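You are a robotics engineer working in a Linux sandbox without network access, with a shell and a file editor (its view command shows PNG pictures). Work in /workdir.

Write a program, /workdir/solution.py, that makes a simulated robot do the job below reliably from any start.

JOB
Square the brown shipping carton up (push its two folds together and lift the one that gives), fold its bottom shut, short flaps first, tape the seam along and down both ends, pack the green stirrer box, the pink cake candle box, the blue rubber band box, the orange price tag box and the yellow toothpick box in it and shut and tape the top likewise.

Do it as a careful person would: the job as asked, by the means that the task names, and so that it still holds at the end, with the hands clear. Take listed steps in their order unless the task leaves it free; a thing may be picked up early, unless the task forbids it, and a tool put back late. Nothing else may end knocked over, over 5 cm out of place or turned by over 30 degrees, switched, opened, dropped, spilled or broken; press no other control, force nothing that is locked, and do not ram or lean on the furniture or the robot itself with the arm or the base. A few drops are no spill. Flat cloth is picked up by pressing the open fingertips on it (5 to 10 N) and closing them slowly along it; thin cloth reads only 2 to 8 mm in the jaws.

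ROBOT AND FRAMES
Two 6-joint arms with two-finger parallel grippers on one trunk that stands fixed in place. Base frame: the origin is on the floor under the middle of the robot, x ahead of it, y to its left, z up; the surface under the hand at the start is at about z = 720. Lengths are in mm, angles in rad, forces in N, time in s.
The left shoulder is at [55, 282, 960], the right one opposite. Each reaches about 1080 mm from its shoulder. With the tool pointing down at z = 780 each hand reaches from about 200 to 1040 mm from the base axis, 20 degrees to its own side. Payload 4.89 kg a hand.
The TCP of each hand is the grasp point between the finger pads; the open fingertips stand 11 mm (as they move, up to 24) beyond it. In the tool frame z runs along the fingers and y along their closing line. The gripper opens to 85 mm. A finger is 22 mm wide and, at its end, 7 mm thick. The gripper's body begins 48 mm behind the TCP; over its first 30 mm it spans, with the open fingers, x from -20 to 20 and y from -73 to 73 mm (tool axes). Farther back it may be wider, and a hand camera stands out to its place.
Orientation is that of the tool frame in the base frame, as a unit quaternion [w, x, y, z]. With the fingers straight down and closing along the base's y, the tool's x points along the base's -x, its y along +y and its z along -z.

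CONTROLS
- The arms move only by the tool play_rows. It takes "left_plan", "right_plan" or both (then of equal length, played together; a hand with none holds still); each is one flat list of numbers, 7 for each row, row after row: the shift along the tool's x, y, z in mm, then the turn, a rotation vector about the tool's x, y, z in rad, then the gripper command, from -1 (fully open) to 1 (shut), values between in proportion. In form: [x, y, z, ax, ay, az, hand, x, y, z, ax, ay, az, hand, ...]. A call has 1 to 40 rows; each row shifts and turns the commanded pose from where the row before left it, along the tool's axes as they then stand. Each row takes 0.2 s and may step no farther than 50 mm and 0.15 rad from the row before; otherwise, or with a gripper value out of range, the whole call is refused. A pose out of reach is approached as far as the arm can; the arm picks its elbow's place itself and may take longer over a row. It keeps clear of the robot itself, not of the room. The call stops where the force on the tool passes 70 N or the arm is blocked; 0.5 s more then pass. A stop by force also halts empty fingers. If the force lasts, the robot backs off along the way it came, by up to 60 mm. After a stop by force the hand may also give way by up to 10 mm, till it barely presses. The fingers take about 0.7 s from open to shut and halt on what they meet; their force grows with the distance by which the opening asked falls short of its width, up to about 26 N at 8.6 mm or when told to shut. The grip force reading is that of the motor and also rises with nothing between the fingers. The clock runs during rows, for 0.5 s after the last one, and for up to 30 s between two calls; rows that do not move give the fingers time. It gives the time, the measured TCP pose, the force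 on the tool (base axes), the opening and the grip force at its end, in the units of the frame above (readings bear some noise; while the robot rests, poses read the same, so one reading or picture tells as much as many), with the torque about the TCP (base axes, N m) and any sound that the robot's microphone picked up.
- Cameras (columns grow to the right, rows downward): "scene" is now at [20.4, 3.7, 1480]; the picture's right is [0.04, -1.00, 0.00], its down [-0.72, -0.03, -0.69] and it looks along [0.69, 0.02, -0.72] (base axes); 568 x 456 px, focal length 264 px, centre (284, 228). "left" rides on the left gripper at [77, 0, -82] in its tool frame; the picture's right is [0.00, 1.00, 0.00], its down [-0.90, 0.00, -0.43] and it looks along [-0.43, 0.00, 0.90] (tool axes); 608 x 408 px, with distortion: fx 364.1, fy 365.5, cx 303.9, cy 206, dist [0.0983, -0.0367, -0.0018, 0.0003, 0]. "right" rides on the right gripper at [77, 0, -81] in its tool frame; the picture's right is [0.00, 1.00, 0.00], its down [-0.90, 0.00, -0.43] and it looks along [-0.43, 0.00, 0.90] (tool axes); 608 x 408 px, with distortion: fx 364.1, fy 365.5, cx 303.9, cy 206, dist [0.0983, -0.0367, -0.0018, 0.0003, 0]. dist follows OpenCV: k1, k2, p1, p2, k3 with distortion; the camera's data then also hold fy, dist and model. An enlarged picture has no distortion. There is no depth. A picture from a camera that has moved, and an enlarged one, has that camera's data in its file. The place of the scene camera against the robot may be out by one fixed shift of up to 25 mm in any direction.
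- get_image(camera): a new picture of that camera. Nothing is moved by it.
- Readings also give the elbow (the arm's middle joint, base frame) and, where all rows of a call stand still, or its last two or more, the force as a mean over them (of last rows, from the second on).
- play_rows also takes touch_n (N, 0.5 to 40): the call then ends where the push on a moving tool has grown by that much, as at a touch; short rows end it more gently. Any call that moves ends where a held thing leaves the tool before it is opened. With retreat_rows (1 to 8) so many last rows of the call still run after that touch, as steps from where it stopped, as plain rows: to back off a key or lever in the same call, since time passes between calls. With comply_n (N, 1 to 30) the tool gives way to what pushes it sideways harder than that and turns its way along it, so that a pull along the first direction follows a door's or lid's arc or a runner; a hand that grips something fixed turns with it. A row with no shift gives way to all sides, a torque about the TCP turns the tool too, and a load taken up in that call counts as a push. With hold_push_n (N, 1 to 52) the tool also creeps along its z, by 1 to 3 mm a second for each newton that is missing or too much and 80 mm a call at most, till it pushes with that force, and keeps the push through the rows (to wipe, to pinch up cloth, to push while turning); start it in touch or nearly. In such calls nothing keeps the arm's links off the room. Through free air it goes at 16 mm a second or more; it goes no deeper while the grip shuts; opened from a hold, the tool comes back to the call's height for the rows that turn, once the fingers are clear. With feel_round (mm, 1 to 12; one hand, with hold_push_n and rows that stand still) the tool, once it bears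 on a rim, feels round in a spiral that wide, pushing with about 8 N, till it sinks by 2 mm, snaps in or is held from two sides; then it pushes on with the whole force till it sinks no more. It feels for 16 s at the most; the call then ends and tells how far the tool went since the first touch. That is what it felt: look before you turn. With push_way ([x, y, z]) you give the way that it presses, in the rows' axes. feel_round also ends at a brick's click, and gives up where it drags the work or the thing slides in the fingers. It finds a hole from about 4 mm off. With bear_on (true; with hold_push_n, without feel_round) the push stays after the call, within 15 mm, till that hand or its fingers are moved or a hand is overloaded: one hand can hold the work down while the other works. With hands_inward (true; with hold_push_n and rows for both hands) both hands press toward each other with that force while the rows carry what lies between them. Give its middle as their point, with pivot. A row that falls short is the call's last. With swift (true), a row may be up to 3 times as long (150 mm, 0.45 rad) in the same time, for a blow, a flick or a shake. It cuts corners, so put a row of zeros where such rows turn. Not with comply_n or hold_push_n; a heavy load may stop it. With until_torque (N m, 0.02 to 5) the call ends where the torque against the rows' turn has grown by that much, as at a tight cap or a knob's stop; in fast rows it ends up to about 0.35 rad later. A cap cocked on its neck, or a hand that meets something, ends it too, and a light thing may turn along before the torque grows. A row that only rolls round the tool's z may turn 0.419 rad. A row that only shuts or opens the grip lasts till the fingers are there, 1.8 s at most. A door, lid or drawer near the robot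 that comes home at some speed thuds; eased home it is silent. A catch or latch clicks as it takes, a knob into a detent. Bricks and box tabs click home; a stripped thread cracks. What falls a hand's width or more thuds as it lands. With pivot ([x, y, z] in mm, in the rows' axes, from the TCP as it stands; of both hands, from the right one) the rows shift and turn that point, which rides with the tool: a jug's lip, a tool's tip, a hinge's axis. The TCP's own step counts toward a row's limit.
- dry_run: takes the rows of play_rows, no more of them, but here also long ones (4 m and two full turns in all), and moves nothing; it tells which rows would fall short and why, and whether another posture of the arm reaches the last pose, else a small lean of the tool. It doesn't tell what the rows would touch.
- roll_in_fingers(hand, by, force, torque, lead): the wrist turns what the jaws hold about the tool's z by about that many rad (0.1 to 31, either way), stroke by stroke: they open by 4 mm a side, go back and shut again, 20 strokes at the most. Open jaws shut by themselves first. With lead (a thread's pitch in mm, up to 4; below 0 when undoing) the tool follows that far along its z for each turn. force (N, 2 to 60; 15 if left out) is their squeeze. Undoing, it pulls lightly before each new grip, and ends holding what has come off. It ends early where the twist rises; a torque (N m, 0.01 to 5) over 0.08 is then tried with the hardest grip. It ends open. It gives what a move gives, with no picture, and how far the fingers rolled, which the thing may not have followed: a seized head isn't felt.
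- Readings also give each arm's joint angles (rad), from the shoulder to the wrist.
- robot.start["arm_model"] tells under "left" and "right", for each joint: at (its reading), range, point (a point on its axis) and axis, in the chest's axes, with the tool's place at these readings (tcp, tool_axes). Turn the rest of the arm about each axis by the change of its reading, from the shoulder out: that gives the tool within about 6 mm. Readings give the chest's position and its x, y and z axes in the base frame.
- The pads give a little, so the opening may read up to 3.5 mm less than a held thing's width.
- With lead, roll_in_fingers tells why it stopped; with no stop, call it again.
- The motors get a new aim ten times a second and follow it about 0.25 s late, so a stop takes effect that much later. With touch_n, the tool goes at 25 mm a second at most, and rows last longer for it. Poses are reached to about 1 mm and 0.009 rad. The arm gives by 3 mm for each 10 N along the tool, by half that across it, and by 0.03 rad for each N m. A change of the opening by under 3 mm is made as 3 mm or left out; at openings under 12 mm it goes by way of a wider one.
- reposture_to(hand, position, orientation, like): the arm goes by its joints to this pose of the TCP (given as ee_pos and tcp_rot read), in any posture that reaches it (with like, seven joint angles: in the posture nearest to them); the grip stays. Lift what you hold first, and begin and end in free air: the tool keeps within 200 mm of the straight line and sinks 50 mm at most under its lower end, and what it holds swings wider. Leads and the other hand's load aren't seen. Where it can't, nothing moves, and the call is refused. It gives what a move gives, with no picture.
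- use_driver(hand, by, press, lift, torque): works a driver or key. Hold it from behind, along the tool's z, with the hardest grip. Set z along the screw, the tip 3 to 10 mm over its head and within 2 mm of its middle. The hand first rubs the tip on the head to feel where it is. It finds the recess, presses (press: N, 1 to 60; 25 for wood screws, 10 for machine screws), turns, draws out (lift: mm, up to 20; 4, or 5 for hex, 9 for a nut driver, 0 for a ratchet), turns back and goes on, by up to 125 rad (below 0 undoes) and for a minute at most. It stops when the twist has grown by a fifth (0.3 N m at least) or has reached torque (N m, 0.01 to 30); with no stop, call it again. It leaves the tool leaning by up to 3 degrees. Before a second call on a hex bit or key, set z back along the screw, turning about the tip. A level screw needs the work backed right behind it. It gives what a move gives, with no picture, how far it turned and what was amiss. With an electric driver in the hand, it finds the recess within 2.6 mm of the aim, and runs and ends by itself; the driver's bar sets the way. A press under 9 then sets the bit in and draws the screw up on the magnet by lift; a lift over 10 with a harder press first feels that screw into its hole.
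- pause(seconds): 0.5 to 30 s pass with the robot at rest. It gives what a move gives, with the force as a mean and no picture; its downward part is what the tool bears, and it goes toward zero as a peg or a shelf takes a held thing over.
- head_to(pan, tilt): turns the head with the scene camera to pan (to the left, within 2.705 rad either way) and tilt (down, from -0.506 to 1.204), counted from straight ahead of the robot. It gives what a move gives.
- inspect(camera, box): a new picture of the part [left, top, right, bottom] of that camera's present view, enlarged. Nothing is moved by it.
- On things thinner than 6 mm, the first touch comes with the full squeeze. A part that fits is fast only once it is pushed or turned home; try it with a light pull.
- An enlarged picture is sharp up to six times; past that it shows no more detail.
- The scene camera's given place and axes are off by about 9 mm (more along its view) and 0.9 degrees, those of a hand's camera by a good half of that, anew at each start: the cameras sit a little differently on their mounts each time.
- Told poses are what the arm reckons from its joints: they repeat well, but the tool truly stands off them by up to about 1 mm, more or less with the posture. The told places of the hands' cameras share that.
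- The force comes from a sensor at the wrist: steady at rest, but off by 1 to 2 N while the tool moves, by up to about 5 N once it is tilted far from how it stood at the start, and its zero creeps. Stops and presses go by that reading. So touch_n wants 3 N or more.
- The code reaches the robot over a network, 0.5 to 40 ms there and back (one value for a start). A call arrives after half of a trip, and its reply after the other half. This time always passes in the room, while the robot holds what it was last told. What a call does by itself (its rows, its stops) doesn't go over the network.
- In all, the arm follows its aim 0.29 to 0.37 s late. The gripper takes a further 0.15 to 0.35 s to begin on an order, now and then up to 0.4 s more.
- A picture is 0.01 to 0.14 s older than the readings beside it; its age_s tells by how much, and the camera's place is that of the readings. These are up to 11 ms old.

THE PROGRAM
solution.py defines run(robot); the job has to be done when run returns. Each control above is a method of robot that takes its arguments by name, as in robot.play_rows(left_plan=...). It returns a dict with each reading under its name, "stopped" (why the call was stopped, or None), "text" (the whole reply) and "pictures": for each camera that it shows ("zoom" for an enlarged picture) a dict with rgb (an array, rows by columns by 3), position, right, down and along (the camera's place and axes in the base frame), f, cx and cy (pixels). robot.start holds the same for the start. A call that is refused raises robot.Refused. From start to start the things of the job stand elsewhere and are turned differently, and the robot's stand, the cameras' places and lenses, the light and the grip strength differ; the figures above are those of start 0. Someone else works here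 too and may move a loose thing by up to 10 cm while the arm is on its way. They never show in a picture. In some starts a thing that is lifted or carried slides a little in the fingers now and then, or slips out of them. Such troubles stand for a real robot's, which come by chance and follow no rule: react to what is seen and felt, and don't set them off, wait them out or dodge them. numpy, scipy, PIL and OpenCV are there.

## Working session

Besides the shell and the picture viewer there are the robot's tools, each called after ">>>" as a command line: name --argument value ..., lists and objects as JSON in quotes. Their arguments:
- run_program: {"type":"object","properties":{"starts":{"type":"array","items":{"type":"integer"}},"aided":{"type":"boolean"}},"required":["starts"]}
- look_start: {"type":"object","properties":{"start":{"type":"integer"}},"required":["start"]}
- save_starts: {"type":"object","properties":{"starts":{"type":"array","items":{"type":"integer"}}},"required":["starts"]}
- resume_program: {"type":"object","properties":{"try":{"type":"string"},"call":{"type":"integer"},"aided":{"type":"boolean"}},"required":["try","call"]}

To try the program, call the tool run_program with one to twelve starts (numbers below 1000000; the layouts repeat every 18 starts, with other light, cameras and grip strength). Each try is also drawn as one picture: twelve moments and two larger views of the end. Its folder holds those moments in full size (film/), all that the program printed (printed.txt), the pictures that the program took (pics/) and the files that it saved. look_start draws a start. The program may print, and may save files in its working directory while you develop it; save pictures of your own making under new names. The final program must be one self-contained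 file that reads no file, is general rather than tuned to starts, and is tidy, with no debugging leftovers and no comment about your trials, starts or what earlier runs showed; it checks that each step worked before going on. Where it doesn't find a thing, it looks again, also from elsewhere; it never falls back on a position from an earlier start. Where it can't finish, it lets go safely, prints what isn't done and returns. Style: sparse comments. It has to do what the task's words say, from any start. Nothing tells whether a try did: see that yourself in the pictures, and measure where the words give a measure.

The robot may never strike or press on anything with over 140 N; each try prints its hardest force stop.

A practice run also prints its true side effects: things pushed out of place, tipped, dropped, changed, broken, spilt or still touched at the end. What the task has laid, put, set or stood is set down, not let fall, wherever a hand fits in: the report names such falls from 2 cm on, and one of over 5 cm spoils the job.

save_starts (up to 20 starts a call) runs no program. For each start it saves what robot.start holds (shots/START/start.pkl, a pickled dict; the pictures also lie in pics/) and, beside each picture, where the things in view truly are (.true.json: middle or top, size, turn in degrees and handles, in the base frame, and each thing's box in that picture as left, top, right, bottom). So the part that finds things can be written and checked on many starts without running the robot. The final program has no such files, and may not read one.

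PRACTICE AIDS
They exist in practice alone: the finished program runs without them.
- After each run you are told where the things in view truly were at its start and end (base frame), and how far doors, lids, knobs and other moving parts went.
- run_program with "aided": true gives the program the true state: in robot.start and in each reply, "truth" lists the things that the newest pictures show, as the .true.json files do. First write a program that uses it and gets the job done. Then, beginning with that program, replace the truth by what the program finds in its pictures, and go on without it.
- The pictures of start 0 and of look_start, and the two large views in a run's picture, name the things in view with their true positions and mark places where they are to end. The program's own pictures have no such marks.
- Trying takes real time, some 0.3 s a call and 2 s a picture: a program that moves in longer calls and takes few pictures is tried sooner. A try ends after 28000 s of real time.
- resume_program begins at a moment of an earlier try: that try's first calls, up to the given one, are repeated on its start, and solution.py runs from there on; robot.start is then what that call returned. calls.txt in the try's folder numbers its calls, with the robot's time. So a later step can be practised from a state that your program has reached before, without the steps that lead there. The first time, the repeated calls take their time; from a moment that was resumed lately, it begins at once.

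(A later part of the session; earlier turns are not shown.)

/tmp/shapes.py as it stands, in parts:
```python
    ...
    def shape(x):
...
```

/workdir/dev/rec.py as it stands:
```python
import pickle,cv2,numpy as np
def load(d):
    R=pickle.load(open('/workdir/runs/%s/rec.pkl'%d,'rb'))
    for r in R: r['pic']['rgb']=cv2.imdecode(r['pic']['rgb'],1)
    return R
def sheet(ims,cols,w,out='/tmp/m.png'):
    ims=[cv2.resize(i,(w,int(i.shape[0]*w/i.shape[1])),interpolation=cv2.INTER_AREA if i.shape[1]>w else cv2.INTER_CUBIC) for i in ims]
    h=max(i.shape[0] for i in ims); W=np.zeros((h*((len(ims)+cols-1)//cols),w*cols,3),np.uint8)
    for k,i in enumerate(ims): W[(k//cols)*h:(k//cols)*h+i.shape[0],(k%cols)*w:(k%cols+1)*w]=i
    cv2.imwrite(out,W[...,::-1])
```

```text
truly, parts that move: brown shipping carton back bottom flap turns from 90 (shut) to 0 (open) degrees: 0 at the start, 0 to 90.4 on the way, 90 at the end; brown shipping carton back wall turns from 90 (shut) to 0 (open) degrees: 178 at the start, 45.7 to 178 on the way, 92.7 at the end; brown shipping carton front bottom flap turns from 90 (shut) to 0 (open) degrees: 0 at the start, 0 to 90.3 on the way, 90 at the end; brown shipping carton back top flap turns from 90 (shut) to 0 (open) degrees: 0 at the start, -95.4 to 90.3 on the way, 90.2 at the end; lid front flap turns from 74 (shut) to 0 (open) degrees: 16.5 at the start, 16.5 to 16.5 on the way, 16.5 at the end; brown shipping carton left bottom flap turns from 90 (shut) to 0 (open) degrees: 0 at the start, 0 to 91.9 on the way, 89.7 at the end; lid front flap turns from 74 (shut) to 0 (open) degrees: 9.6 at the start, 9.6 to 9.6 on the way, 9.6 at the end; lid right corner tab turns from 85 (shut) to 0 (open) degrees: -0 at the start, -0 to -0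 on the way, -0 at the end
The carton is packed, shut and taped.

start 2220: the program ran to its end; ended at 586 s after 381 calls; force stops 0; side effects: none; picture: runs/047_start2220/film.png
truly, at the start (base frame, mm): brown shipping carton middle [703.0, -7.0, 722.0], turned -96.0 degrees; green stirrer box middle [615.0, 234.0, 747.0], turned 109.0 degrees; brown shipping carton inside top [659.0, -2.0, 793.0], turned -96.0 degrees; pink cake candle box middle [697.0, 256.0, 745.0], turned -86.0 degrees; blue rubber band box middle [747.0, -319.0, 749.0], turned -90.0 degrees; orange price tag box middle [774.0, 188.0, 746.0], turned 87.0 degrees; yellow toothpick box middle [657.0, -324.0, 747.0], turned -84.0 degrees; brown shipping carton back bottom flap middle [601.0, -136.0, 731.0], turned to 0.0 degrees (shut 90.0, open 0.0); brown shipping carton back wall middle [687.0, -146.0, 731.0], turned to 178.0 degrees (shut 90.0, open 0.0); long goods board middle [752.0, 211.0, 730.0], turned -86.0 degrees; short goods board middle [705.0, -321.0, 726.0], turned -87.0 degrees; brown shipping carton back top flap middle [773.0, -156.0, 731.0], turned to 0.0 degrees (shut 90.0, open 0.0); rubber ball middle [877.0, 219.0, 754.0], turned -86.0 degrees; brown shipping carton front bottom flap middle [617.0, 3.0, 722.0], turned to 0.0 degrees (shut 90.0, open 0.0); brown shipping carton left bottom flap middle [625.0, 37.0, 728.0], turned to 0.0 degrees (shut 90.0, open 0.0); brown shipping carton left wall middle [707.0, 28.0, 728.0], turned to 2.0 degrees (shut 90.0, open 0.0)
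truly, at the end (base frame, mm): brown shipping carton middle [693.0, 7.0, 772.0], turned -2.0 degrees; brown shipping carton front top flap middle [691.0, -29.0, 823.0], turned to 90.3 degrees (shut 90.0, open 0.0); long goods board middle [752.0, 211.0, 730.0], turned -86.0 degrees; red tape gun middle [765.0, -488.0, 749.0], turned -6.0 degrees; brown shipping carton left top flap middle [622.0, -61.0, 819.0], turned to 90.0 degrees (shut 90.0, open 0.0); brown shipping carton right top flap middle [764.0, -70.0, 819.0], turned to 90.0 degrees (shut 90.0, open 0.0); brown shipping carton back top flap middle [695.0, -101.0, 823.0], turned to 90.2 degrees (shut 90.0, open 0.0); rubber ball middle [877.0, 219.0, 754.0], turned -86.0 degrees; short goods board middle [705.0, -321.0, 726.0], turned -87.0 degrees; brown shipping carton left wall middle [586.0, -61.0, 772.0], turned to 87.3 degrees (shut 90.0, open 0.0); brown shipping carton right wall middle [800.0, -70.0, 772.0], turned to 87.3 degrees (shut 90.0, open 0.0); brown shipping carton back wall middle [693.0, -137.0, 772.0], turned to 92.7 degrees (shut 90.0, open 0.0); shipping carton leaflet middle [996.0, -116.0, 853.0], turned -85.0 degrees
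truly, parts that move: brown shipping carton back bottom flap turns from 90 (shut) to 0 (open) degrees: 0 at the start, 0 to 90.4 on the way, 90 at the end; brown shipping carton back wall turns from 90 (shut) to 0 (open) degrees: 178 at the start, 45.2 to 178 on the way, 92.7 at the end; brown shipping carton back top flap turns from 90 (shut) to 0 (open) degrees: 0 at the start, -96.3 to 90.3 on the way, 90.2 at the end; brown shipping carton front bottom flap turns from 90 (shut) to 0 (open) degrees: 0 at the start, 0 to 90.3 on the way, 90 at the end; brown shipping carton left bottom flap turns from 90 (shut) to 0 (open) degrees: 0 at the start, 0 to 94.5 on the way, 89.7 at the end; brown shipping carton left wall turns from 90 (shut) to 0 (open) degrees: 2 at the start, 2 to 134.8 on the way, 87.3 at the end; brown shipping carton right bottom flap turns from 90 (shut) to 0 (open) degrees: -0 at the start, -0 to 91.9 on the way, 89.7 at the end; brown shipping carton left top flap turns from 90 (shut) to 0 (open) degrees: 0 at the start, 0 to 90.3 on the way, 90 at the end
The carton is packed, shut and taped.

start 2239: the program ran to its end; ended at 594 s after 388 calls; force stops 0; side effects: none; picture: runs/047_start2239/film.png
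truly, at the start (base frame, mm): brown shipping carton middle [780.0, 2.0, 722.0], turned -90.0 degrees; green stirrer box middle [668.0, 237.0, 747.0], turned -95.0 degrees; brown shipping carton inside top [735.0, 2.0, 793.0], turned -90.0 degrees; pink cake candle box middle [753.0, 232.0, 745.0], turned -89.0 degrees; blue rubber band box middle [789.0, -304.0, 749.0], turned -86.0 degrees; orange price tag box middle [826.0, 173.0, 746.0], turned 111.0 degrees; yellow toothpick box middle [699.0, -315.0, 747.0], turned -80.0 degrees; long goods board middle [793.0, 229.0, 730.0], turned -93.0 degrees; rubber ball middle [918.0, 222.0, 754.0], turned -93.0 degrees; brown shipping carton back bottom flap middle [694.0, -138.0, 731.0], turned to 0.0 degrees (shut 90.0, open 0.0); short goods board middle [747.0, -309.0, 726.0], turned -83.0 degrees; brown shipping carton left bottom flap middle [698.0, 37.0, 728.0], turned to 0.0 degrees (shut 90.0, open 0.0); brown shipping carton back wall middle [780.0, -138.0, 731.0], turned to 178.0 degrees (shut 90.0, open 0.0); brown shipping carton left wall middle [780.0, 37.0, 728.0], turned to 2.0 degrees (shut 90.0, open 0.0); brown shipping carton front bottom flap middle [694.0, 2.0, 722.0], turned to 0.0 degrees (shut 90.0, open 0.0); brown shipping carton left top flap middle [862.0, 37.0, 728.0], turned to 0.0 degrees (shut 90.0, open 0.0)
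truly, at the end (base frame, mm): brown shipping carton middle [706.0, 22.0, 772.0], turned -3.0 degrees; green stirrer box middle [753.0, -52.0, 742.0], turned -93.0 degrees; brown shipping carton front top flap middle [704.0, -14.0, 823.0], turned to 90.3 degrees (shut 90.0, open 0.0); red tape gun middle [808.0, -505.0, 749.0], turned -7.0 degrees; long goods board middle [793.0, 229.0, 730.0], turned -93.0 degrees; brown shipping carton left top flap middle [634.0, -45.0, 819.0], turned to 90.0 degrees (shut 90.0, open 0.0); brown shipping carton right top flap middle [776.0, -56.0, 819.0], turned to 90.0 degrees (shut 90.0, open 0.0); brown shipping carton back top flap middle [706.0, -86.0, 823.0], turned to 90.2 degrees (shut 90.0, open 0.0); brown shipping carton front bottom flap middle [704.0, -14.0, 722.0], turned to 90.0 degrees (shut 90.0, open 0.0); brown shipping carton left wall middle [599.0, -44.0, 772.0], turned to 87.3 degrees (shut 90.0, open 0.0); rubber ball middle [918.0, 222.0, 754.0], turned -93.0 degrees; brown shipping carton right wall middle [812.0, -56.0, 772.0], turned to 87.3 degrees (shut 90.0, open 0.0); short goods board middle [747.0, -309.0, 726.0], turned -83.0 degrees; brown shipping carton left bottom flap middle [634.0, -45.0, 725.0], turned to 89.7 degrees (shut 90.0, open 0.0); brown shipping carton back wall middle [704.0, -122.0, 772.0], turned to 92.7 degrees (shut 90.0, open 0.0)
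truly, parts that move: brown shipping carton back bottom flap turns from 90 (shut) to 0 (open) degrees: 0 at the start, 0 to 90.4 on the way, 90 at the end; brown shipping carton left bottom flap turns from 90 (shut) to 0 (open) degrees: 0 at the start, 0 to 92.8 on the way, 89.7 at the end; brown shipping carton back wall turns from 90 (shut) to 0 (open) degrees: 178 at the start, 45.4 to 178 on the way, 92.7 at the end; brown shipping carton left wall turns from 90 (shut) to 0 (open) degrees: 2 at the start, 2 to 134.6 on the way, 87.3 at the end; brown shipping carton front bottom flap turns from 90 (shut) to 0 (open) degrees: 0 at the start, 0 to 90.3 on the way, 90 at the end; brown shipping carton left top flap turns from 90 (shut) to 0 (open) degrees: 0 at the start, 0 to 90 on the way, 90 at the end; brown shipping carton right bottom flap turns from 90 (shut) to 0 (open) degrees: -0 at the start, -0 to 91.6 on the way, 89.7 at the end; brown shipping carton right wall turns from 90 (shut) to 0 (open) degrees: 2 at the start, 2 to 134.6 on the way, 87.3 at the end
The carton is packed, shut and taped.

start 2258: the program ran to its end; ended at 631 s after 384 calls; force stops 0; side effects: none; picture: runs/047_start2258/film.png
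truly, at the start (base frame, mm): brown shipping carton middle [812.0, -48.0, 722.0], turned -99.0 degrees; green stirrer box middle [661.0, 172.0, 747.0], turned -95.0 degrees; brown shipping carton inside top [768.0, -40.0, 793.0], turned -99.0 degrees; pink cake candle box middle [745.0, 168.0, 745.0], turned -89.0 degrees; blue rubber band box middle [816.0, -357.0, 749.0], turned -97.0 degrees; orange price tag box middle [826.0, 216.0, 746.0], turned 113.0 degrees; yellow toothpick box middle [726.0, -352.0, 747.0], turned -91.0 degrees; long goods board middle [785.0, 166.0, 730.0], turned -93.0 degrees; short goods board middle [774.0, -355.0, 726.0], turned -94.0 degrees; rubber ball middle [910.0, 160.0, 754.0], turned -93.0 degrees; brown shipping carton right bottom flap middle [703.0, -207.0, 724.0], turned to -0.0 degrees (shut 90.0, open 0.0); brown shipping carton back bottom flap middle [704.0, -172.0, 731.0], turned to 0.0 degrees (shut 90.0, open 0.0); brown shipping carton right wall middle [784.0, -221.0, 724.0], turned to 2.0 degrees (shut 90.0, open 0.0); brown shipping carton left bottom flap middle [736.0, 0.0, 728.0], turned to 0.0 degrees (shut 90.0, open 0.0); brown shipping carton back wall middle [789.0, -186.0, 731.0], turned to 178.0 degrees (shut 90.0, open 0.0); red tape gun middle [794.0, -518.0, 749.0], turned 7.0 degrees
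truly, at the end (base frame, mm): brown shipping carton middle [706.0, -32.0, 772.0], turned -3.0 degrees; brown shipping carton front top flap middle [704.0, -68.0, 823.0], turned to 90.3 degrees (shut 90.0, open 0.0); red tape gun middle [801.0, -533.0, 749.0], turned -7.0 degrees; long goods board middle [785.0, 166.0, 730.0], turned -93.0 degrees; brown shipping carton left top flap middle [634.0, -99.0, 819.0], turned to 90.0 degrees (shut 90.0, open 0.0); brown shipping carton right top flap middle [777.0, -109.0, 819.0], turned to 90.0 degrees (shut 90.0, open 0.0); brown shipping carton back top flap middle [707.0, -140.0, 823.0], turned to 90.2 degrees (shut 90.0, open 0.0); brown shipping carton front bottom flap middle [704.0, -68.0, 722.0], turned to 90.0 degrees (shut 90.0, open 0.0); brown shipping carton left wall middle [599.0, -99.0, 772.0], turned to 87.3 degrees (shut 90.0, open 0.0); rubber ball middle [910.0, 160.0, 754.0], turned -93.0 degrees; short goods board middle [774.0, -355.0, 726.0], turned -94.0 degrees; brown shipping carton right wall middle [812.0, -109.0, 772.0], turned to 87.3 degrees (shut 90.0, open 0.0); brown shipping carton left bottom flap middle [634.0, -99.0, 725.0], turned to 89.7 degrees (shut 90.0, open 0.0); brown shipping carton back wall middle [705.0, -176.0, 772.0], turned to 92.7 degrees (shut 90.0, open 0.0)
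truly, parts that move: brown shipping carton right bottom flap turns from 90 (shut) to 0 (open) degrees: -0 at the start, -0 to 92.7 on the way, 89.7 at the end; brown shipping carton back bottom flap turns from 90 (shut) to 0 (open) degrees: 0 at the start, 0 to 90.4 on the way, 90 at the end; brown shipping carton right wall turns from 90 (shut) to 0 (open) degrees: 2 at the start, 2 to 134.7 on the way, 87.3 at the end; brown shipping carton left bottom flap turns from 90 (shut) to 0 (open) degrees: 0 at the start, 0 to 93.3 on the way, 89.7 at the end; brown shipping carton back wall turns from 90 (shut) to 0 (open) degrees: 178 at the start, 45.3 to 178 on the way, 92.7 at the end; brown shipping carton left wall turns from 90 (shut) to 0 (open) degrees: 2 at the start, 2 to 134.7 on the way, 87.3 at the end; brown shipping carton front bottom flap turns from 90 (shut) to 0 (open) degrees: 0 at the start, 0 to 90.3 on the way, 90 at the end; brown shipping carton right top flap turns from 90 (shut) to 0 (open) degrees: -0 at the start, -0 to 91.8 on the way, 90 at the end
The carton is packed, shut and taped.

start 2277: the program ran to its end; ended at 595 s after 377 calls; force stops 0; side effects: none; picture: runs/047_start2277/film.png
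truly, at the start (base frame, mm): brown shipping carton middle [774.0, 13.0, 722.0], turned -83.0 degrees; green stirrer box middle [713.0, 224.0, 747.0], turned -96.0 degrees; brown shipping carton inside top [730.0, 7.0, 793.0], turned -83.0 degrees; pink cake candle box middle [810.0, 222.0, 745.0], turned -86.0 degrees; blue rubber band box middle [827.0, -320.0, 749.0], turned -97.0 degrees; orange price tag box middle [897.0, 172.0, 746.0], turned 52.0 degrees; yellow toothpick box middle [737.0, -314.0, 747.0], turned -91.0 degrees; short goods board middle [785.0, -317.0, 726.0], turned -94.0 degrees; brown shipping carton right bottom flap middle [715.0, -171.0, 724.0], turned to -0.0 degrees (shut 90.0, open 0.0); brown shipping carton back bottom flap middle [706.0, -137.0, 731.0], turned to 0.0 degrees (shut 90.0, open 0.0); brown shipping carton right wall middle [796.0, -161.0, 724.0], turned to 2.0 degrees (shut 90.0, open 0.0); brown shipping carton back wall middle [792.0, -126.0, 731.0], turned to 178.0 degrees (shut 90.0, open 0.0); red tape gun middle [860.0, -490.0, 749.0], turned 15.0 degrees; brown shipping carton right top flap middle [878.0, -150.0, 724.0], turned to -0.0 degrees (shut 90.0, open 0.0); brown shipping carton back top flap middle [878.0, -115.0, 731.0], turned to 0.0 degrees (shut 90.0, open 0.0); brown shipping carton front bottom flap middle [689.0, 2.0, 722.0], turned to 0.0 degrees (shut 90.0, open 0.0)
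truly, at the end (base frame, mm): brown shipping carton middle [748.0, 16.0, 772.0], turned -5.0 degrees; green stirrer box middle [792.0, -59.0, 742.0], turned -95.0 degrees; brown shipping carton front top flap middle [745.0, -20.0, 823.0], turned to 90.3 degrees (shut 90.0, open 0.0); red tape gun middle [872.0, -505.0, 749.0], turned -1.0 degrees; brown shipping carton left top flap middle [675.0, -49.0, 819.0], turned to 90.0 degrees (shut 90.0, open 0.0); long goods board middle [850.0, 222.0, 730.0], turned -90.0 degrees; brown shipping carton right top flap middle [816.0, -63.0, 819.0], turned to 90.0 degrees (shut 90.0, open 0.0); brown shipping carton back top flap middle [746.0, -92.0, 823.0], turned to 90.2 degrees (shut 90.0, open 0.0); brown shipping carton front bottom flap middle [745.0, -20.0, 722.0], turned to 90.0 degrees (shut 90.0, open 0.0); brown shipping carton left wall middle [639.0, -48.0, 772.0], turned to 87.3 degrees (shut 90.0, open 0.0); short goods board middle [785.0, -317.0, 726.0], turned -94.0 degrees; brown shipping carton right wall middle [852.0, -65.0, 772.0], turned to 87.3 degrees (shut 90.0, open 0.0); rubber ball middle [975.0, 222.0, 754.0], turned -90.0 degrees; brown shipping carton back wall middle [743.0, -128.0, 772.0], turned to 92.7 degrees (shut 90.0, open 0.0)
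truly, parts that move: brown shipping carton right bottom flap turns from 90 (shut) to 0 (open) degrees: -0 at the start, -0 to 91.8 on the way, 89.7 at the end; brown shipping carton back bottom flap turns from 90 (shut) to 0 (open) degrees: 0 at the start, 0 to 90.4 on the way, 90 at the end; brown shipping carton right wall turns from 90 (shut) to 0 (open) degrees: 2 at the start, 2 to 134.4 on the way, 87.3 at the end; brown shipping carton back wall turns from 90 (shut) to 0 (open) degrees: 178 at the start, 45.6 to 178 on the way, 92.7 at the end; brown shipping carton right top flap turns from 90 (shut) to 0 (open) degrees: -0 at the start, -0 to 90 on the way, 90 at the end; brown shipping carton back top flap turns from 90 (shut) to 0 (open) degrees: 0 at the start, -93.5 to 90.3 on the way, 90.2 at the end; brown shipping carton front bottom flap turns from 90 (shut) to 0 (open) degrees: 0 at the start, 0 to 90.3 on the way, 90 at the end; brown shipping carton left wall turns from 90 (shut) to 0 (open) degrees: 2 at the start, 2 to 134.4 on the way, 87.3 at the end
The carton is packed, shut and taped.

start 2296: the program ran to its end; ended at 604 s after 389 calls; force stops 0; side effects: none; picture: runs/047_start2296/film.png
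truly, at the start (base frame, mm): brown shipping carton middle [731.0, 14.0, 722.0], turned -99.0 degrees; green stirrer box middle [626.0, 227.0, 747.0], turned -93.0 degrees; brown shipping carton inside top [687.0, 21.0, 793.0], turned -99.0 degrees; pink cake candle box middle [711.0, 225.0, 745.0], turned -87.0 degrees; blue rubber band box middle [735.0, -312.0, 749.0], turned -92.0 degrees; orange price tag box middle [793.0, 223.0, 746.0], turned -94.0 degrees; yellow toothpick box middle [645.0, -313.0, 747.0], turned -86.0 degrees; brown shipping carton right bottom flap middle [622.0, -146.0, 724.0], turned to -0.0 degrees (shut 90.0, open 0.0); brown shipping carton back bottom flap middle [624.0, -111.0, 731.0], turned to 0.0 degrees (shut 90.0, open 0.0); long goods board middle [751.0, 224.0, 730.0], turned -91.0 degrees; short goods board middle [693.0, -313.0, 726.0], turned -89.0 degrees; brown shipping carton right wall middle [703.0, -159.0, 724.0], turned to 2.0 degrees (shut 90.0, open 0.0); brown shipping carton back wall middle [709.0, -124.0, 731.0], turned to 178.0 degrees (shut 90.0, open 0.0); brown shipping carton left bottom flap middle [655.0, 62.0, 728.0], turned to 0.0 degrees (shut 90.0, open 0.0); rubber ball middle [876.0, 221.0, 754.0], turned -91.0 degrees; brown shipping carton right top flap middle [785.0, -172.0, 724.0], turned to -0.0 degrees (shut 90.0, open 0.0)
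truly, at the end (base frame, mm): brown shipping carton middle [690.0, 18.0, 772.0], turned -4.0 degrees; green stirrer box middle [737.0, -56.0, 742.0], turned -93.0 degrees; brown shipping carton front top flap middle [688.0, -18.0, 823.0], turned to 90.3 degrees (shut 90.0, open 0.0); long goods board middle [751.0, 224.0, 730.0], turned -91.0 degrees; red tape gun middle [773.0, -503.0, 749.0], turned -4.0 degrees; brown shipping carton left top flap middle [618.0, -48.0, 819.0], turned to 90.0 degrees (shut 90.0, open 0.0); brown shipping carton right top flap middle [760.0, -60.0, 819.0], turned to 90.0 degrees (shut 90.0, open 0.0); brown shipping carton back top flap middle [690.0, -90.0, 823.0], turned to 90.2 degrees (shut 90.0, open 0.0); rubber ball middle [876.0, 221.0, 754.0], turned -91.0 degrees; brown shipping carton left wall middle [582.0, -47.0, 772.0], turned to 87.3 degrees (shut 90.0, open 0.0); brown shipping carton right wall middle [796.0, -61.0, 772.0], turned to 87.3 degrees (shut 90.0, open 0.0); short goods board middle [693.0, -313.0, 726.0], turned -89.0 degrees; brown shipping carton back wall middle [688.0, -126.0, 772.0], turned to 92.7 degrees (shut 90.0, open 0.0)
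truly, parts that move: brown shipping carton right bottom flap turns from 90 (shut) to 0 (open) degrees: -0 at the start, -0 to 91.1 on the way, 89.7 at the end; brown shipping carton back bottom flap turns from 90 (shut) to 0 (open) degrees: 0 at the start, 0 to 90.4 on the way, 90 at the end; brown shipping carton right wall turns from 90 (shut) to 0 (open) degrees: 2 at the start, 2 to 134.6 on the way, 87.3 at the end; brown shipping carton back wall turns from 90 (shut) to 0 (open) degrees: 178 at the start, 45.4 to 178 on the way, 92.7 at the end; brown shipping carton left bottom flap turns from 90 (shut) to 0 (open) degrees: 0 at the start, 0 to 92.5 on the way, 89.7 at the end; brown shipping carton right top flap turns from 90 (shut) to 0 (open) degrees: -0 at the start, -0 to 90.9 on the way, 90 at the end; brown shipping carton left wall turns from 90 (shut) to 0 (open) degrees: 2 at the start, 2 to 134.6 on the way, 87.3 at the end; brown shipping carton front bottom flap turns from 90 (shut) to 0 (open) degrees: 0 at the start, 0 to 90.3 on the way, 90 at the end
The carton is packed, shut and taped.

start 2315: the program ran to its end; ended at 594 s after 375 calls; force stops 0; side effects: none; picture: runs/047_start2315/film.png
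truly, at the start (base frame, mm): brown shipping carton middle [780.0, 2.0, 722.0], turned -90.0 degrees; green stirrer box middle [672.0, 233.0, 747.0], turned -99.0 degrees; brown shipping carton inside top [735.0, 2.0, 793.0], turned -90.0 degrees; pink cake candle box middle [756.0, 223.0, 745.0], turned -93.0 degrees; blue rubber band box middle [810.0, -313.0, 749.0], turned -100.0 degrees; orange price tag box middle [861.0, 296.0, 744.0], turned -93.0 degrees; yellow toothpick box middle [721.0, -302.0, 747.0], turned -94.0 degrees; brown shipping carton back bottom flap middle [694.0, -138.0, 731.0], turned to 0.0 degrees (shut 90.0, open 0.0); short goods board middle [768.0, -308.0, 726.0], turned -97.0 degrees; brown shipping carton back wall middle [780.0, -138.0, 731.0], turned to 178.0 degrees (shut 90.0, open 0.0); brown shipping carton back top flap middle [866.0, -138.0, 731.0], turned to 0.0 degrees (shut 90.0, open 0.0); brown shipping carton front bottom flap middle [694.0, 2.0, 722.0], turned to 0.0 degrees (shut 90.0, open 0.0); red tape gun middle [808.0, -478.0, 749.0], turned 11.0 degrees; brown shipping carton left bottom flap middle [698.0, 37.0, 728.0], turned to 0.0 degrees (shut 90.0, open 0.0); long goods board middle [796.0, 218.0, 730.0], turned -97.0 degrees; brown shipping carton left wall middle [780.0, 37.0, 728.0], turned to 2.0 degrees (shut 90.0, open 0.0)
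truly, at the end (base frame, mm): brown shipping carton middle [706.0, 17.0, 772.0], turned -3.0 degrees; green stirrer box middle [753.0, -57.0, 742.0], turned -93.0 degrees; brown shipping carton front top flap middle [704.0, -19.0, 823.0], turned to 90.3 degrees (shut 90.0, open 0.0); red tape gun middle [815.0, -495.0, 749.0], turned -5.0 degrees; brown shipping carton left top flap middle [634.0, -49.0, 819.0], turned to 89.9 degrees (shut 90.0, open 0.0); long goods board middle [796.0, 218.0, 730.0], turned -97.0 degrees; brown shipping carton right top flap middle [776.0, -61.0, 819.0], turned to 90.0 degrees (shut 90.0, open 0.0); brown shipping carton back top flap middle [706.0, -91.0, 823.0], turned to 90.2 degrees (shut 90.0, open 0.0); brown shipping carton front bottom flap middle [704.0, -19.0, 722.0], turned to 90.0 degrees (shut 90.0, open 0.0); brown shipping carton left wall middle [598.0, -49.0, 772.0], turned to 87.3 degrees (shut 90.0, open 0.0); rubber ball middle [920.0, 204.0, 754.0], turned -97.0 degrees; brown shipping carton right wall middle [812.0, -61.0, 772.0], turned to 87.3 degrees (shut 90.0, open 0.0); short goods board middle [768.0, -308.0, 726.0], turned -97.0 degrees; brown shipping carton left bottom flap middle [634.0, -49.0, 725.0], turned to 89.7 degrees (shut 90.0, open 0.0); brown shipping carton back wall middle [704.0, -127.0, 772.0], turned to 92.7 degrees (shut 90.0, open 0.0)
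truly, parts that move: brown shipping carton back bottom flap turns from 90 (shut) to 0 (open) degrees: 0 at the start, 0 to 90.4 on the way, 90 at the end; brown shipping carton back wall turns from 90 (shut) to 0 (open) degrees: 178 at the start, 45.5 to 178 on the way, 92.7 at the end; brown shipping carton back top flap turns from 90 (shut) to 0 (open) degrees: 0 at the start, -95 to 90.3 on the way, 90.2 at the end; brown shipping carton front bottom flap turns from 90 (shut) to 0 (open) degrees: 0 at the start, 0 to 90.3 on the way, 90 at the end; brown shipping carton left bottom flap turns from 90 (shut) to 0 (open) degrees: 0 at the start, 0 to 92 on the way, 89.7 at the end; brown shipping carton left wall turns from 90 (shut) to 0 (open) degrees: 2 at the start, 2 to 134.5 on the way, 87.3 at the end; brown shipping carton right bottom flap turns from 90 (shut) to 0 (open) degrees: -0 at the start, -0 to 92.3 on the way, 89.7 at the end; brown shipping carton right wall turns from 90 (shut) to 0 (open) degrees: 2 at the start, 2 to 134.5 on the way, 87.3 at the end
The carton is packed, shut and taped.
```

```bash
cd /workdir; python3 dev/ends.py 047; python3 -c "
from PIL import Image; print(Image.open('/tmp/m.png').size)"; ls runs/047_start2106 runs/047_start2106/film; cat dev/ends.py
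```

```text
(1200, 720)
runs/047_start2106:
calls.txt
film
film.png
pics
printed.txt
solution.py

runs/047_start2106/film:
00_0s.png
01_23s.png
02_57s.png
03_88s.png
04_116s.png
05_145s.png
06_204s.png
07_258s.png
08_320s.png
09_401s.png
10_553s.png
11_641s.png
# montage of the last zoom pictures of a run
import sys,glob,cv2,numpy as np,pickle,os
exec(open('/workdir/dev/rec.py').read())
ims=[]
for d in sorted(glob.glob('/workdir/runs/%s_*'%sys.argv[1])):
    f=cv2.imread(d+'/film.png'); a=f[600:,:640]
    z=sorted(glob.glob(d+'/pics/*_zoom.png'))
    im=cv2.imread(z[-1])[...,::-1].copy(); im=cv2.resize(im,(320,int(320*im.shape[0]/im.shape[1])),interpolation=cv2.INTER_AREA)
    cv2.putText(im,d.split('start')[1],(4,16),0,0.5,(255,255,0),1); ims.append(im)
sheet(ims,4,300)
```

View /tmp/m.png

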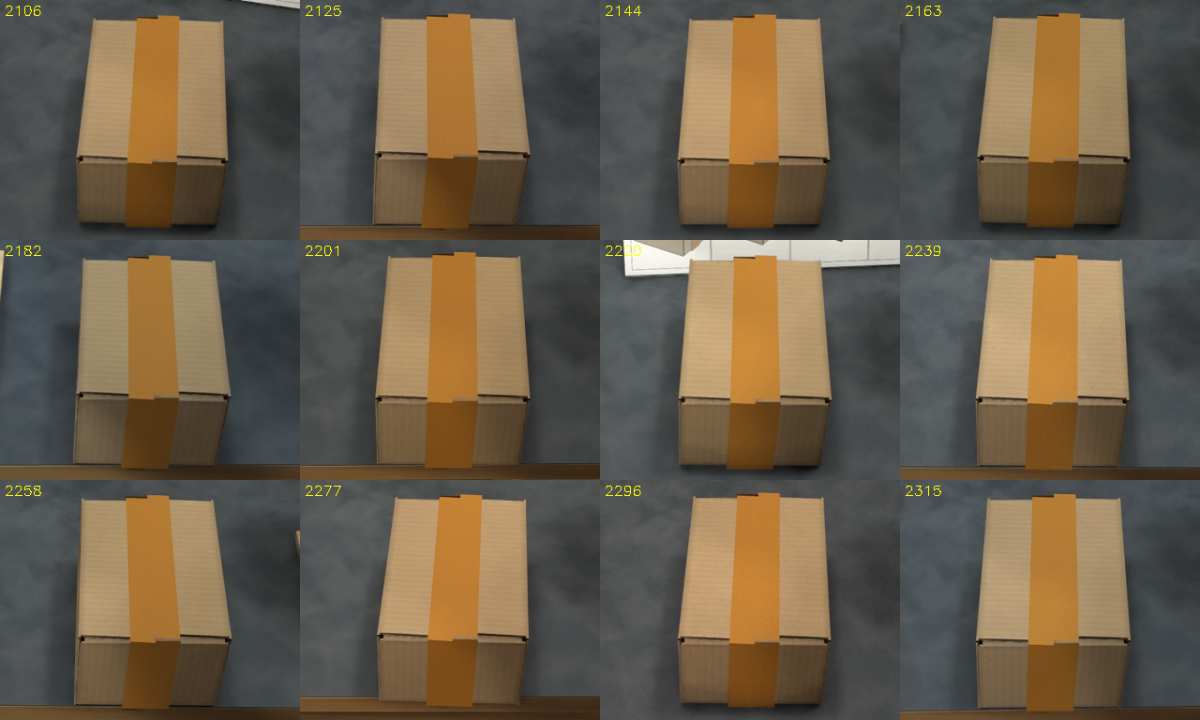

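```bash
cd /workdir; cat > dev/ends2.py <<'EOF'
# montages: far end (last left-hand picture), final film frame
import sys,glob,cv2,numpy as np
def mont(ims,cols,w,out):
    ims=[cv2.resize(i,(w,int(w*i.shape[0]/i.shape[1])),interpolation=cv2.INTER_AREA) for i in ims]
    h=max(i.shape[0] for i in ims); rows=[]
    ims=[np.pad(i,((0,h-i.shape[0]),(0,0),(0,0))) for i in ims]
    while len(ims)%cols: ims.append(np.zeros_like(ims[0]))
    cv2.imwrite(out,np.vstack([np.hstack(ims[i:i+cols]) for i in range(0,len(ims),cols)]))
far,end=[],[]
for d in sorted(glob.glob('/workdir/runs/%s_*'%sys.argv[1])):
    n=d.split('start')[1]
    im=cv2.imread(sorted(glob.glob(d+'/pics/*_left.png'))[-1]); cv2.putText(im,n,(4,30),0,1,(0,255,255),2); far.append(im)
    im=cv2.imread(sorted(glob.glob(d+'/film/*.png'))[-1]); cv2.putText(im,n,(4,30),0,1,(0,255,255),2); end.append(im)
mont(far,4,280,'/tmp/far.png'); mont(end,4,340,'/tmp/end.png')
EOF
python3 dev/ends2.py 047; ls runs/047_start2106/pics | grep png | tail -40 | tr '\n' ' '; sed -n 1,5p runs/047_start2106/calls.txt
```

```text
232_left.png 238_zoom.png 241_left.png 249_left.png 251_zoom.png 255_left.png 262_zoom.png 265_left.png 273_left.png 275_zoom.png 279_right.png 282_right.png 289_zoom.png 292_right.png 299_right.png 301_zoom.png 305_left.png 306_right.png 307_zoom.png 312_left.png 318_zoom.png 321_left.png 329_left.png 331_zoom.png 335_right.png 341_zoom.png 345_right.png 352_right.png 354_zoom.png 360_zoom.png 382_left.png 383_right.png 386_right.png 389_right.png 399_zoom.png 417_left.png 436_zoom.png 437_zoom.png 440_left.png 448_right.png 1 1.1 s head_to
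2 2.1 s pause
3 2.1 s get_image
4 3.8 s play_rows
5 3.8 s inspect
```

View /tmp/far.png

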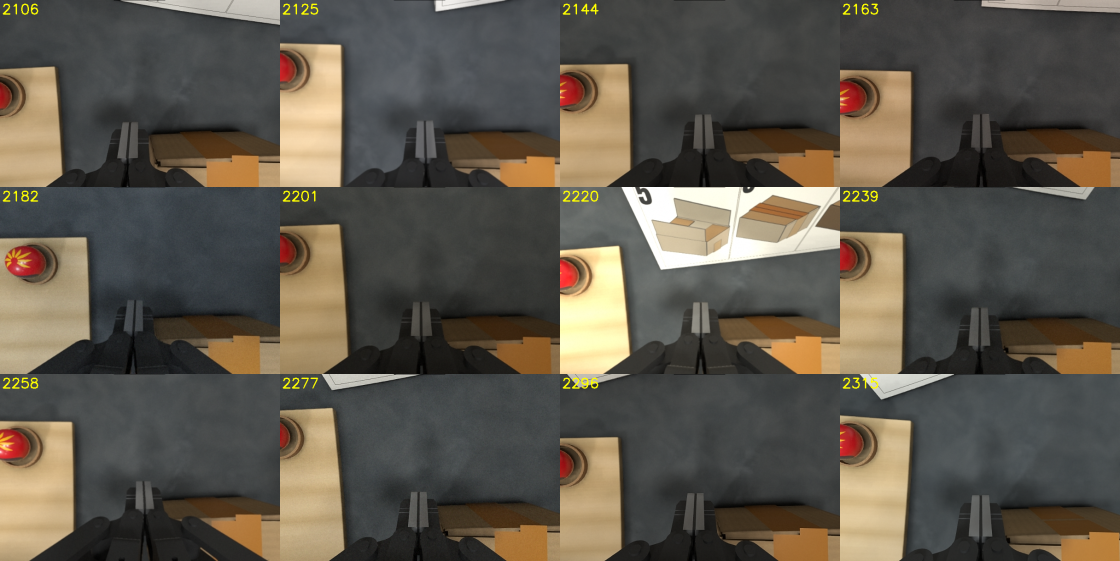

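View /tmp/end.png

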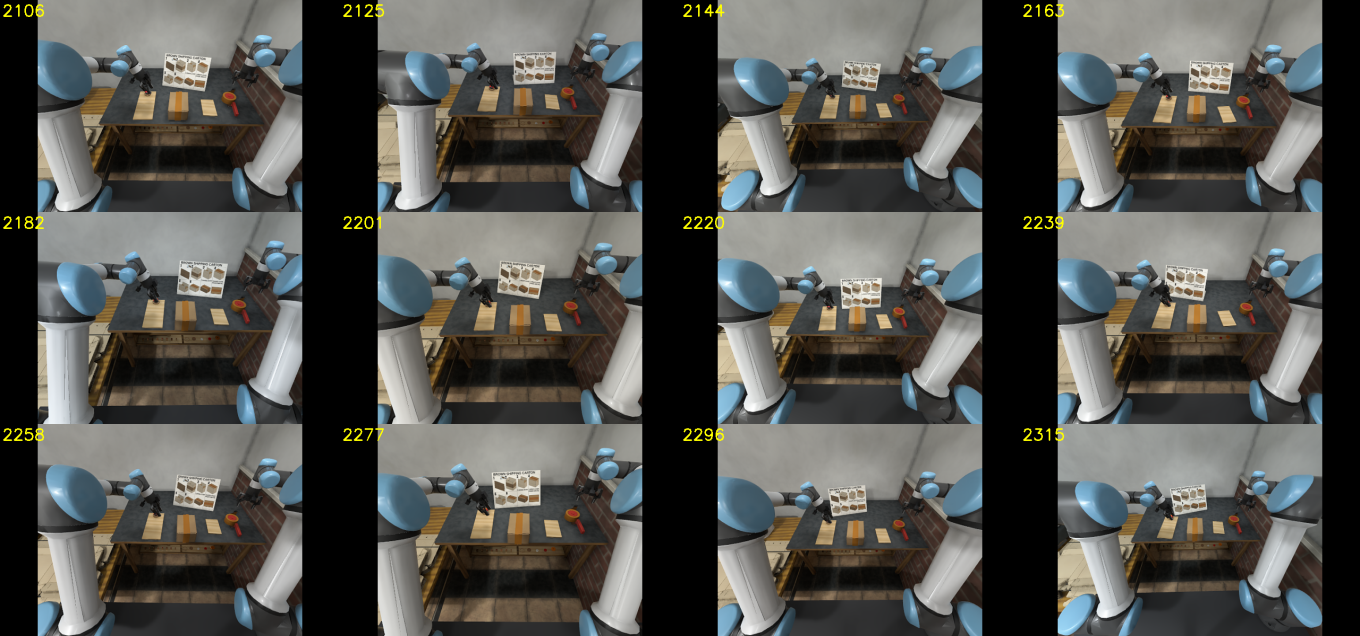

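```bash
cd /workdir; cat >> dev/ends2.py <<'EOF'
inside=[]
for d in sorted(glob.glob('/workdir/runs/%s_*'%sys.argv[1])):
    names=sorted(glob.glob(d+'/pics/*.png'))
    kinds=[p.split('_')[-1][:-4] for p in names]; nums=[int(p.split('/')[-1].split('_')[0]) for p in names]
    i=max(i for i in range(len(names)-1) if kinds[i]=='left' and kinds[i+1]=='right' and nums[i+1]==nums[i]+1)
    j=max(j for j in range(i) if kinds[j]!='zoom')
    im=cv2.imread(names[j]); cv2.putText(im,d.split('start')[1],(4,30),0,1,(0,255,255),2); inside.append(im)
mont(inside,4,320,'/tmp/inside.png')
EOF
python3 dev/ends2.py 047; python3 -c "print([n%18 for n in (2334,2353,2372,2391,2410,2429,734562,91237,500011,312345,845678,123457)])"
```

```text
[12, 13, 14, 15, 16, 17, 0, 13, 7, 9, 2, 13]
```

View /tmp/inside.png

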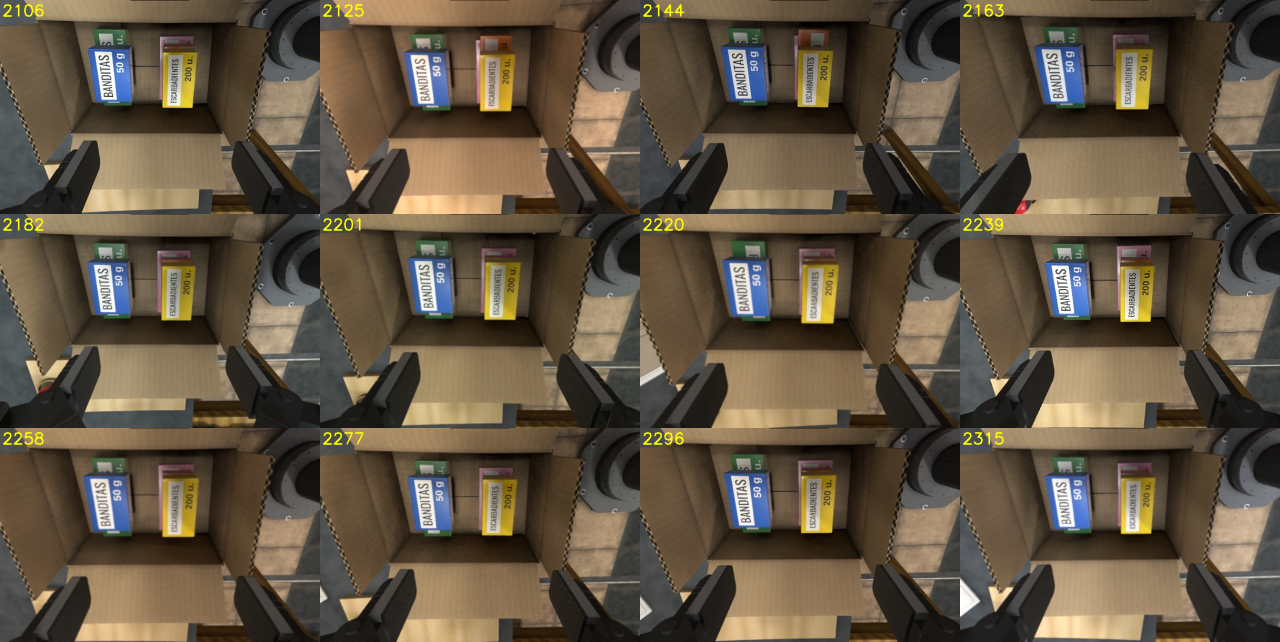

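>>> run_program --starts '[2334,2353,2372,2391,2410,2429,734562,91237,500011,312345,845678,123457]'

```text
start 2334: the program ran to its end; ended at 627 s after 389 calls; force stops 0; side effects: none; picture: runs/048_start2334/film.png
truly, at the start (base frame, mm): brown shipping carton middle [795.0, 8.0, 722.0], turned -72.0 degrees; green stirrer box middle [708.0, 220.0, 747.0], turned 69.0 degrees; brown shipping carton inside top [752.0, -5.0, 793.0], turned -72.0 degrees; pink cake candle box middle [810.0, 222.0, 745.0], turned -86.0 degrees; blue rubber band box middle [845.0, -316.0, 749.0], turned -91.0 degrees; orange price tag box middle [898.0, 199.0, 746.0], turned 126.0 degrees; yellow toothpick box middle [755.0, -320.0, 747.0], turned -85.0 degrees; brown shipping carton back bottom flap middle [755.0, -151.0, 731.0], turned to 0.0 degrees (shut 90.0, open 0.0); short goods board middle [803.0, -318.0, 726.0], turned -88.0 degrees; brown shipping carton back wall middle [837.0, -125.0, 731.0], turned to 178.0 degrees (shut 90.0, open 0.0); brown shipping carton front bottom flap middle [713.0, -18.0, 722.0], turned to 0.0 degrees (shut 90.0, open 0.0); brown shipping carton left bottom flap middle [706.0, 17.0, 728.0], turned to 0.0 degrees (shut 90.0, open 0.0); brown shipping carton back top flap middle [919.0, -99.0, 731.0], turned to 0.0 degrees (shut 90.0, open 0.0); brown shipping carton left wall middle [784.0, 42.0, 728.0], turned to 2.0 degrees (shut 90.0, open 0.0); long goods board middle [850.0, 222.0, 730.0], turned -90.0 degrees; red tape gun middle [884.0, -485.0, 749.0], turned 14.0 degrees
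truly, at the end (base frame, mm): brown shipping carton middle [752.0, 15.0, 772.0], turned -5.0 degrees; brown shipping carton front top flap middle [749.0, -21.0, 823.0], turned to 90.3 degrees (shut 90.0, open 0.0); red tape gun middle [891.0, -498.0, 749.0], turned -2.0 degrees; brown shipping carton left top flap middle [679.0, -50.0, 819.0], turned to 90.0 degrees (shut 90.0, open 0.0); long goods board middle [850.0, 222.0, 730.0], turned -90.0 degrees; brown shipping carton right top flap middle [821.0, -64.0, 819.0], turned to 90.0 degrees (shut 90.0, open 0.0); brown shipping carton back top flap middle [750.0, -93.0, 823.0], turned to 90.2 degrees (shut 90.0, open 0.0); brown shipping carton front bottom flap middle [749.0, -21.0, 722.0], turned to 90.0 degrees (shut 90.0, open 0.0); brown shipping carton left wall middle [643.0, -49.0, 772.0], turned to 87.3 degrees (shut 90.0, open 0.0); short goods board middle [803.0, -318.0, 726.0], turned -88.0 degrees; brown shipping carton right wall middle [856.0, -66.0, 772.0], turned to 87.3 degrees (shut 90.0, open 0.0); rubber ball middle [975.0, 222.0, 754.0], turned -90.0 degrees; brown shipping carton left bottom flap middle [679.0, -50.0, 725.0], turned to 89.7 degrees (shut 90.0, open 0.0); brown shipping carton back wall middle [747.0, -129.0, 772.0], turned to 92.7 degrees (shut 90.0, open 0.0)
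truly, parts that move: brown shipping carton back bottom flap turns from 90 (shut) to 0 (open) degrees: 0 at the start, 0 to 90.4 on the way, 90 at the end; brown shipping carton back wall turns from 90 (shut) to 0 (open) degrees: 178 at the start, 45.6 to 178 on the way, 92.7 at the end; brown shipping carton front bottom flap turns from 90 (shut) to 0 (open) degrees: 0 at the start, 0 to 90.3 on the way, 90 at the end; brown shipping carton left bottom flap turns from 90 (shut) to 0 (open) degrees: 0 at the start, 0 to 91.4 on the way, 89.7 at the end; brown shipping carton back top flap turns from 90 (shut) to 0 (open) degrees: 0 at the start, -94.5 to 90.3 on the way, 90.2 at the end; brown shipping carton left wall turns from 90 (shut) to 0 (open) degrees: 2 at the start, 2 to 134.4 on the way, 87.3 at the end; brown shipping carton right bottom flap turns from 90 (shut) to 0 (open) degrees: -0 at the start, -0 to 92 on the way, 89.7 at the end; brown shipping carton left top flap turns from 90 (shut) to 0 (open) degrees: 0 at the start, 0 to 90.2 on the way, 90 at the end
The carton is packed, shut and taped.

start 2353: the program ran to its end; ended at 686 s after 436 calls; force stops 0; side effects: none; picture: runs/048_start2353/film.png
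truly, at the start (base frame, mm): brown shipping carton middle [792.0, 17.0, 722.0], turned -99.0 degrees; green stirrer box middle [725.0, 222.0, 747.0], turned -92.0 degrees; brown shipping carton inside top [748.0, 24.0, 793.0], turned -99.0 degrees; pink cake candle box middle [810.0, 222.0, 745.0], turned -86.0 degrees; blue rubber band box middle [840.0, -330.0, 749.0], turned -95.0 degrees; orange price tag box middle [897.0, 265.0, 746.0], turned -80.0 degrees; yellow toothpick box middle [750.0, -327.0, 747.0], turned -89.0 degrees; long goods board middle [850.0, 222.0, 730.0], turned -90.0 degrees; brown shipping carton left bottom flap middle [716.0, 65.0, 728.0], turned to 0.0 degrees (shut 90.0, open 0.0); brown shipping carton right bottom flap middle [682.0, -142.0, 724.0], turned to -0.0 degrees (shut 90.0, open 0.0); brown shipping carton back bottom flap middle [684.0, -107.0, 731.0], turned to 0.0 degrees (shut 90.0, open 0.0); brown shipping carton front bottom flap middle [706.0, 31.0, 722.0], turned to 0.0 degrees (shut 90.0, open 0.0); brown shipping carton left wall middle [797.0, 52.0, 728.0], turned to 2.0 degrees (shut 90.0, open 0.0); brown shipping carton right wall middle [763.0, -156.0, 724.0], turned to 2.0 degrees (shut 90.0, open 0.0); brown shipping carton back wall middle [769.0, -121.0, 731.0], turned to 178.0 degrees (shut 90.0, open 0.0); short goods board middle [798.0, -329.0, 726.0], turned -92.0 degrees
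truly, at the end (base frame, mm): brown shipping carton middle [756.0, 13.0, 772.0], turned -3.0 degrees; brown shipping carton front top flap middle [754.0, -22.0, 823.0], turned to 90.3 degrees (shut 90.0, open 0.0); red tape gun middle [854.0, -494.0, 749.0], turned -7.0 degrees; long goods board middle [850.0, 222.0, 730.0], turned -90.0 degrees; brown shipping carton left top flap middle [685.0, -54.0, 819.0], turned to 90.0 degrees (shut 90.0, open 0.0); brown shipping carton right top flap middle [827.0, -64.0, 819.0], turned to 90.0 degrees (shut 90.0, open 0.0); brown shipping carton back top flap middle [757.0, -95.0, 823.0], turned to 90.2 degrees (shut 90.0, open 0.0); short goods board middle [798.0, -329.0, 726.0], turned -92.0 degrees; brown shipping carton front bottom flap middle [754.0, -22.0, 722.0], turned to 90.0 degrees (shut 90.0, open 0.0); brown shipping carton left wall middle [649.0, -53.0, 772.0], turned to 87.3 degrees (shut 90.0, open 0.0); brown shipping carton right wall middle [862.0, -64.0, 772.0], turned to 87.3 degrees (shut 90.0, open 0.0); rubber ball middle [975.0, 222.0, 754.0], turned -90.0 degrees; brown shipping carton left bottom flap middle [685.0, -54.0, 725.0], turned to 89.7 degrees (shut 90.0, open 0.0); brown shipping carton back wall middle [755.0, -131.0, 772.0], turned to 92.7 degrees (shut 90.0, open 0.0)
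truly, parts that move: brown shipping carton left bottom flap turns from 90 (shut) to 0 (open) degrees: 0 at the start, 0 to 92.2 on the way, 89.7 at the end; brown shipping carton right bottom flap turns from 90 (shut) to 0 (open) degrees: -0 at the start, -0 to 91.5 on the way, 89.7 at the end; brown shipping carton back bottom flap turns from 90 (shut) to 0 (open) degrees: 0 at the start, 0 to 90.4 on the way, 90 at the end; brown shipping carton front bottom flap turns from 90 (shut) to 0 (open) degrees: 0 at the start, 0 to 90.3 on the way, 90 at the end; brown shipping carton left wall turns from 90 (shut) to 0 (open) degrees: 2 at the start, 2 to 135 on the way, 87.3 at the end; brown shipping carton right wall turns from 90 (shut) to 0 (open) degrees: 2 at the start, 2 to 135 on the way, 87.3 at the end; brown shipping carton back wall turns from 90 (shut) to 0 (open) degrees: 178 at the start, 45 to 178 on the way, 92.7 at the end; brown shipping carton left top flap turns from 90 (shut) to 0 (open) degrees: 0 at the start, 0 to 90 on the way, 90 at the end
The carton is packed, shut and taped.

start 2372: the program ran to its end; ended at 617 s after 374 calls; force stops 0; side effects: none; picture: runs/048_start2372/film.png
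truly, at the start (base frame, mm): brown shipping carton middle [769.0, 6.0, 722.0], turned -93.0 degrees; green stirrer box middle [611.0, 241.0, 747.0], turned -76.0 degrees; brown shipping carton inside top [725.0, 9.0, 793.0], turned -93.0 degrees; pink cake candle box middle [710.0, 222.0, 745.0], turned -86.0 degrees; blue rubber band box middle [759.0, -325.0, 749.0], turned -99.0 degrees; orange price tag box middle [792.0, 222.0, 746.0], turned -93.0 degrees; yellow toothpick box middle [670.0, -315.0, 747.0], turned -93.0 degrees; long goods board middle [750.0, 222.0, 730.0], turned -90.0 degrees; brown shipping carton back bottom flap middle [675.0, -129.0, 731.0], turned to 0.0 degrees (shut 90.0, open 0.0); short goods board middle [717.0, -320.0, 726.0], turned -96.0 degrees; rubber ball middle [875.0, 222.0, 754.0], turned -90.0 degrees; brown shipping carton back wall middle [761.0, -134.0, 731.0], turned to 178.0 degrees (shut 90.0, open 0.0); brown shipping carton left bottom flap middle [689.0, 46.0, 728.0], turned to 0.0 degrees (shut 90.0, open 0.0); brown shipping carton front bottom flap middle [683.0, 11.0, 722.0], turned to 0.0 degrees (shut 90.0, open 0.0); brown shipping carton left wall middle [771.0, 41.0, 728.0], turned to 2.0 degrees (shut 90.0, open 0.0); brown shipping carton back top flap middle [847.0, -138.0, 731.0], turned to 0.0 degrees (shut 90.0, open 0.0)
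truly, at the end (base frame, mm): brown shipping carton middle [692.0, 12.0, 772.0], turned -5.0 degrees; green stirrer box middle [736.0, -64.0, 742.0], turned -95.0 degrees; brown shipping carton front top flap middle [689.0, -23.0, 823.0], turned to 90.3 degrees (shut 90.0, open 0.0); red tape gun middle [754.0, -501.0, 749.0], turned -7.0 degrees; long goods board middle [750.0, 222.0, 730.0], turned -90.0 degrees; brown shipping carton left top flap middle [618.0, -52.0, 819.0], turned to 89.9 degrees (shut 90.0, open 0.0); brown shipping carton right top flap middle [760.0, -67.0, 819.0], turned to 89.9 degrees (shut 90.0, open 0.0); brown shipping carton back top flap middle [689.0, -96.0, 823.0], turned to 90.2 degrees (shut 90.0, open 0.0); rubber ball middle [875.0, 222.0, 754.0], turned -90.0 degrees; brown shipping carton left wall middle [583.0, -50.0, 772.0], turned to 87.3 degrees (shut 90.0, open 0.0); short goods board middle [717.0, -320.0, 726.0], turned -96.0 degrees; brown shipping carton right wall middle [796.0, -69.0, 772.0], turned to 87.3 degrees (shut 90.0, open 0.0); brown shipping carton left bottom flap middle [618.0, -52.0, 725.0], turned to 89.7 degrees (shut 90.0, open 0.0); brown shipping carton back wall middle [686.0, -131.0, 772.0], turned to 92.7 degrees (shut 90.0, open 0.0)
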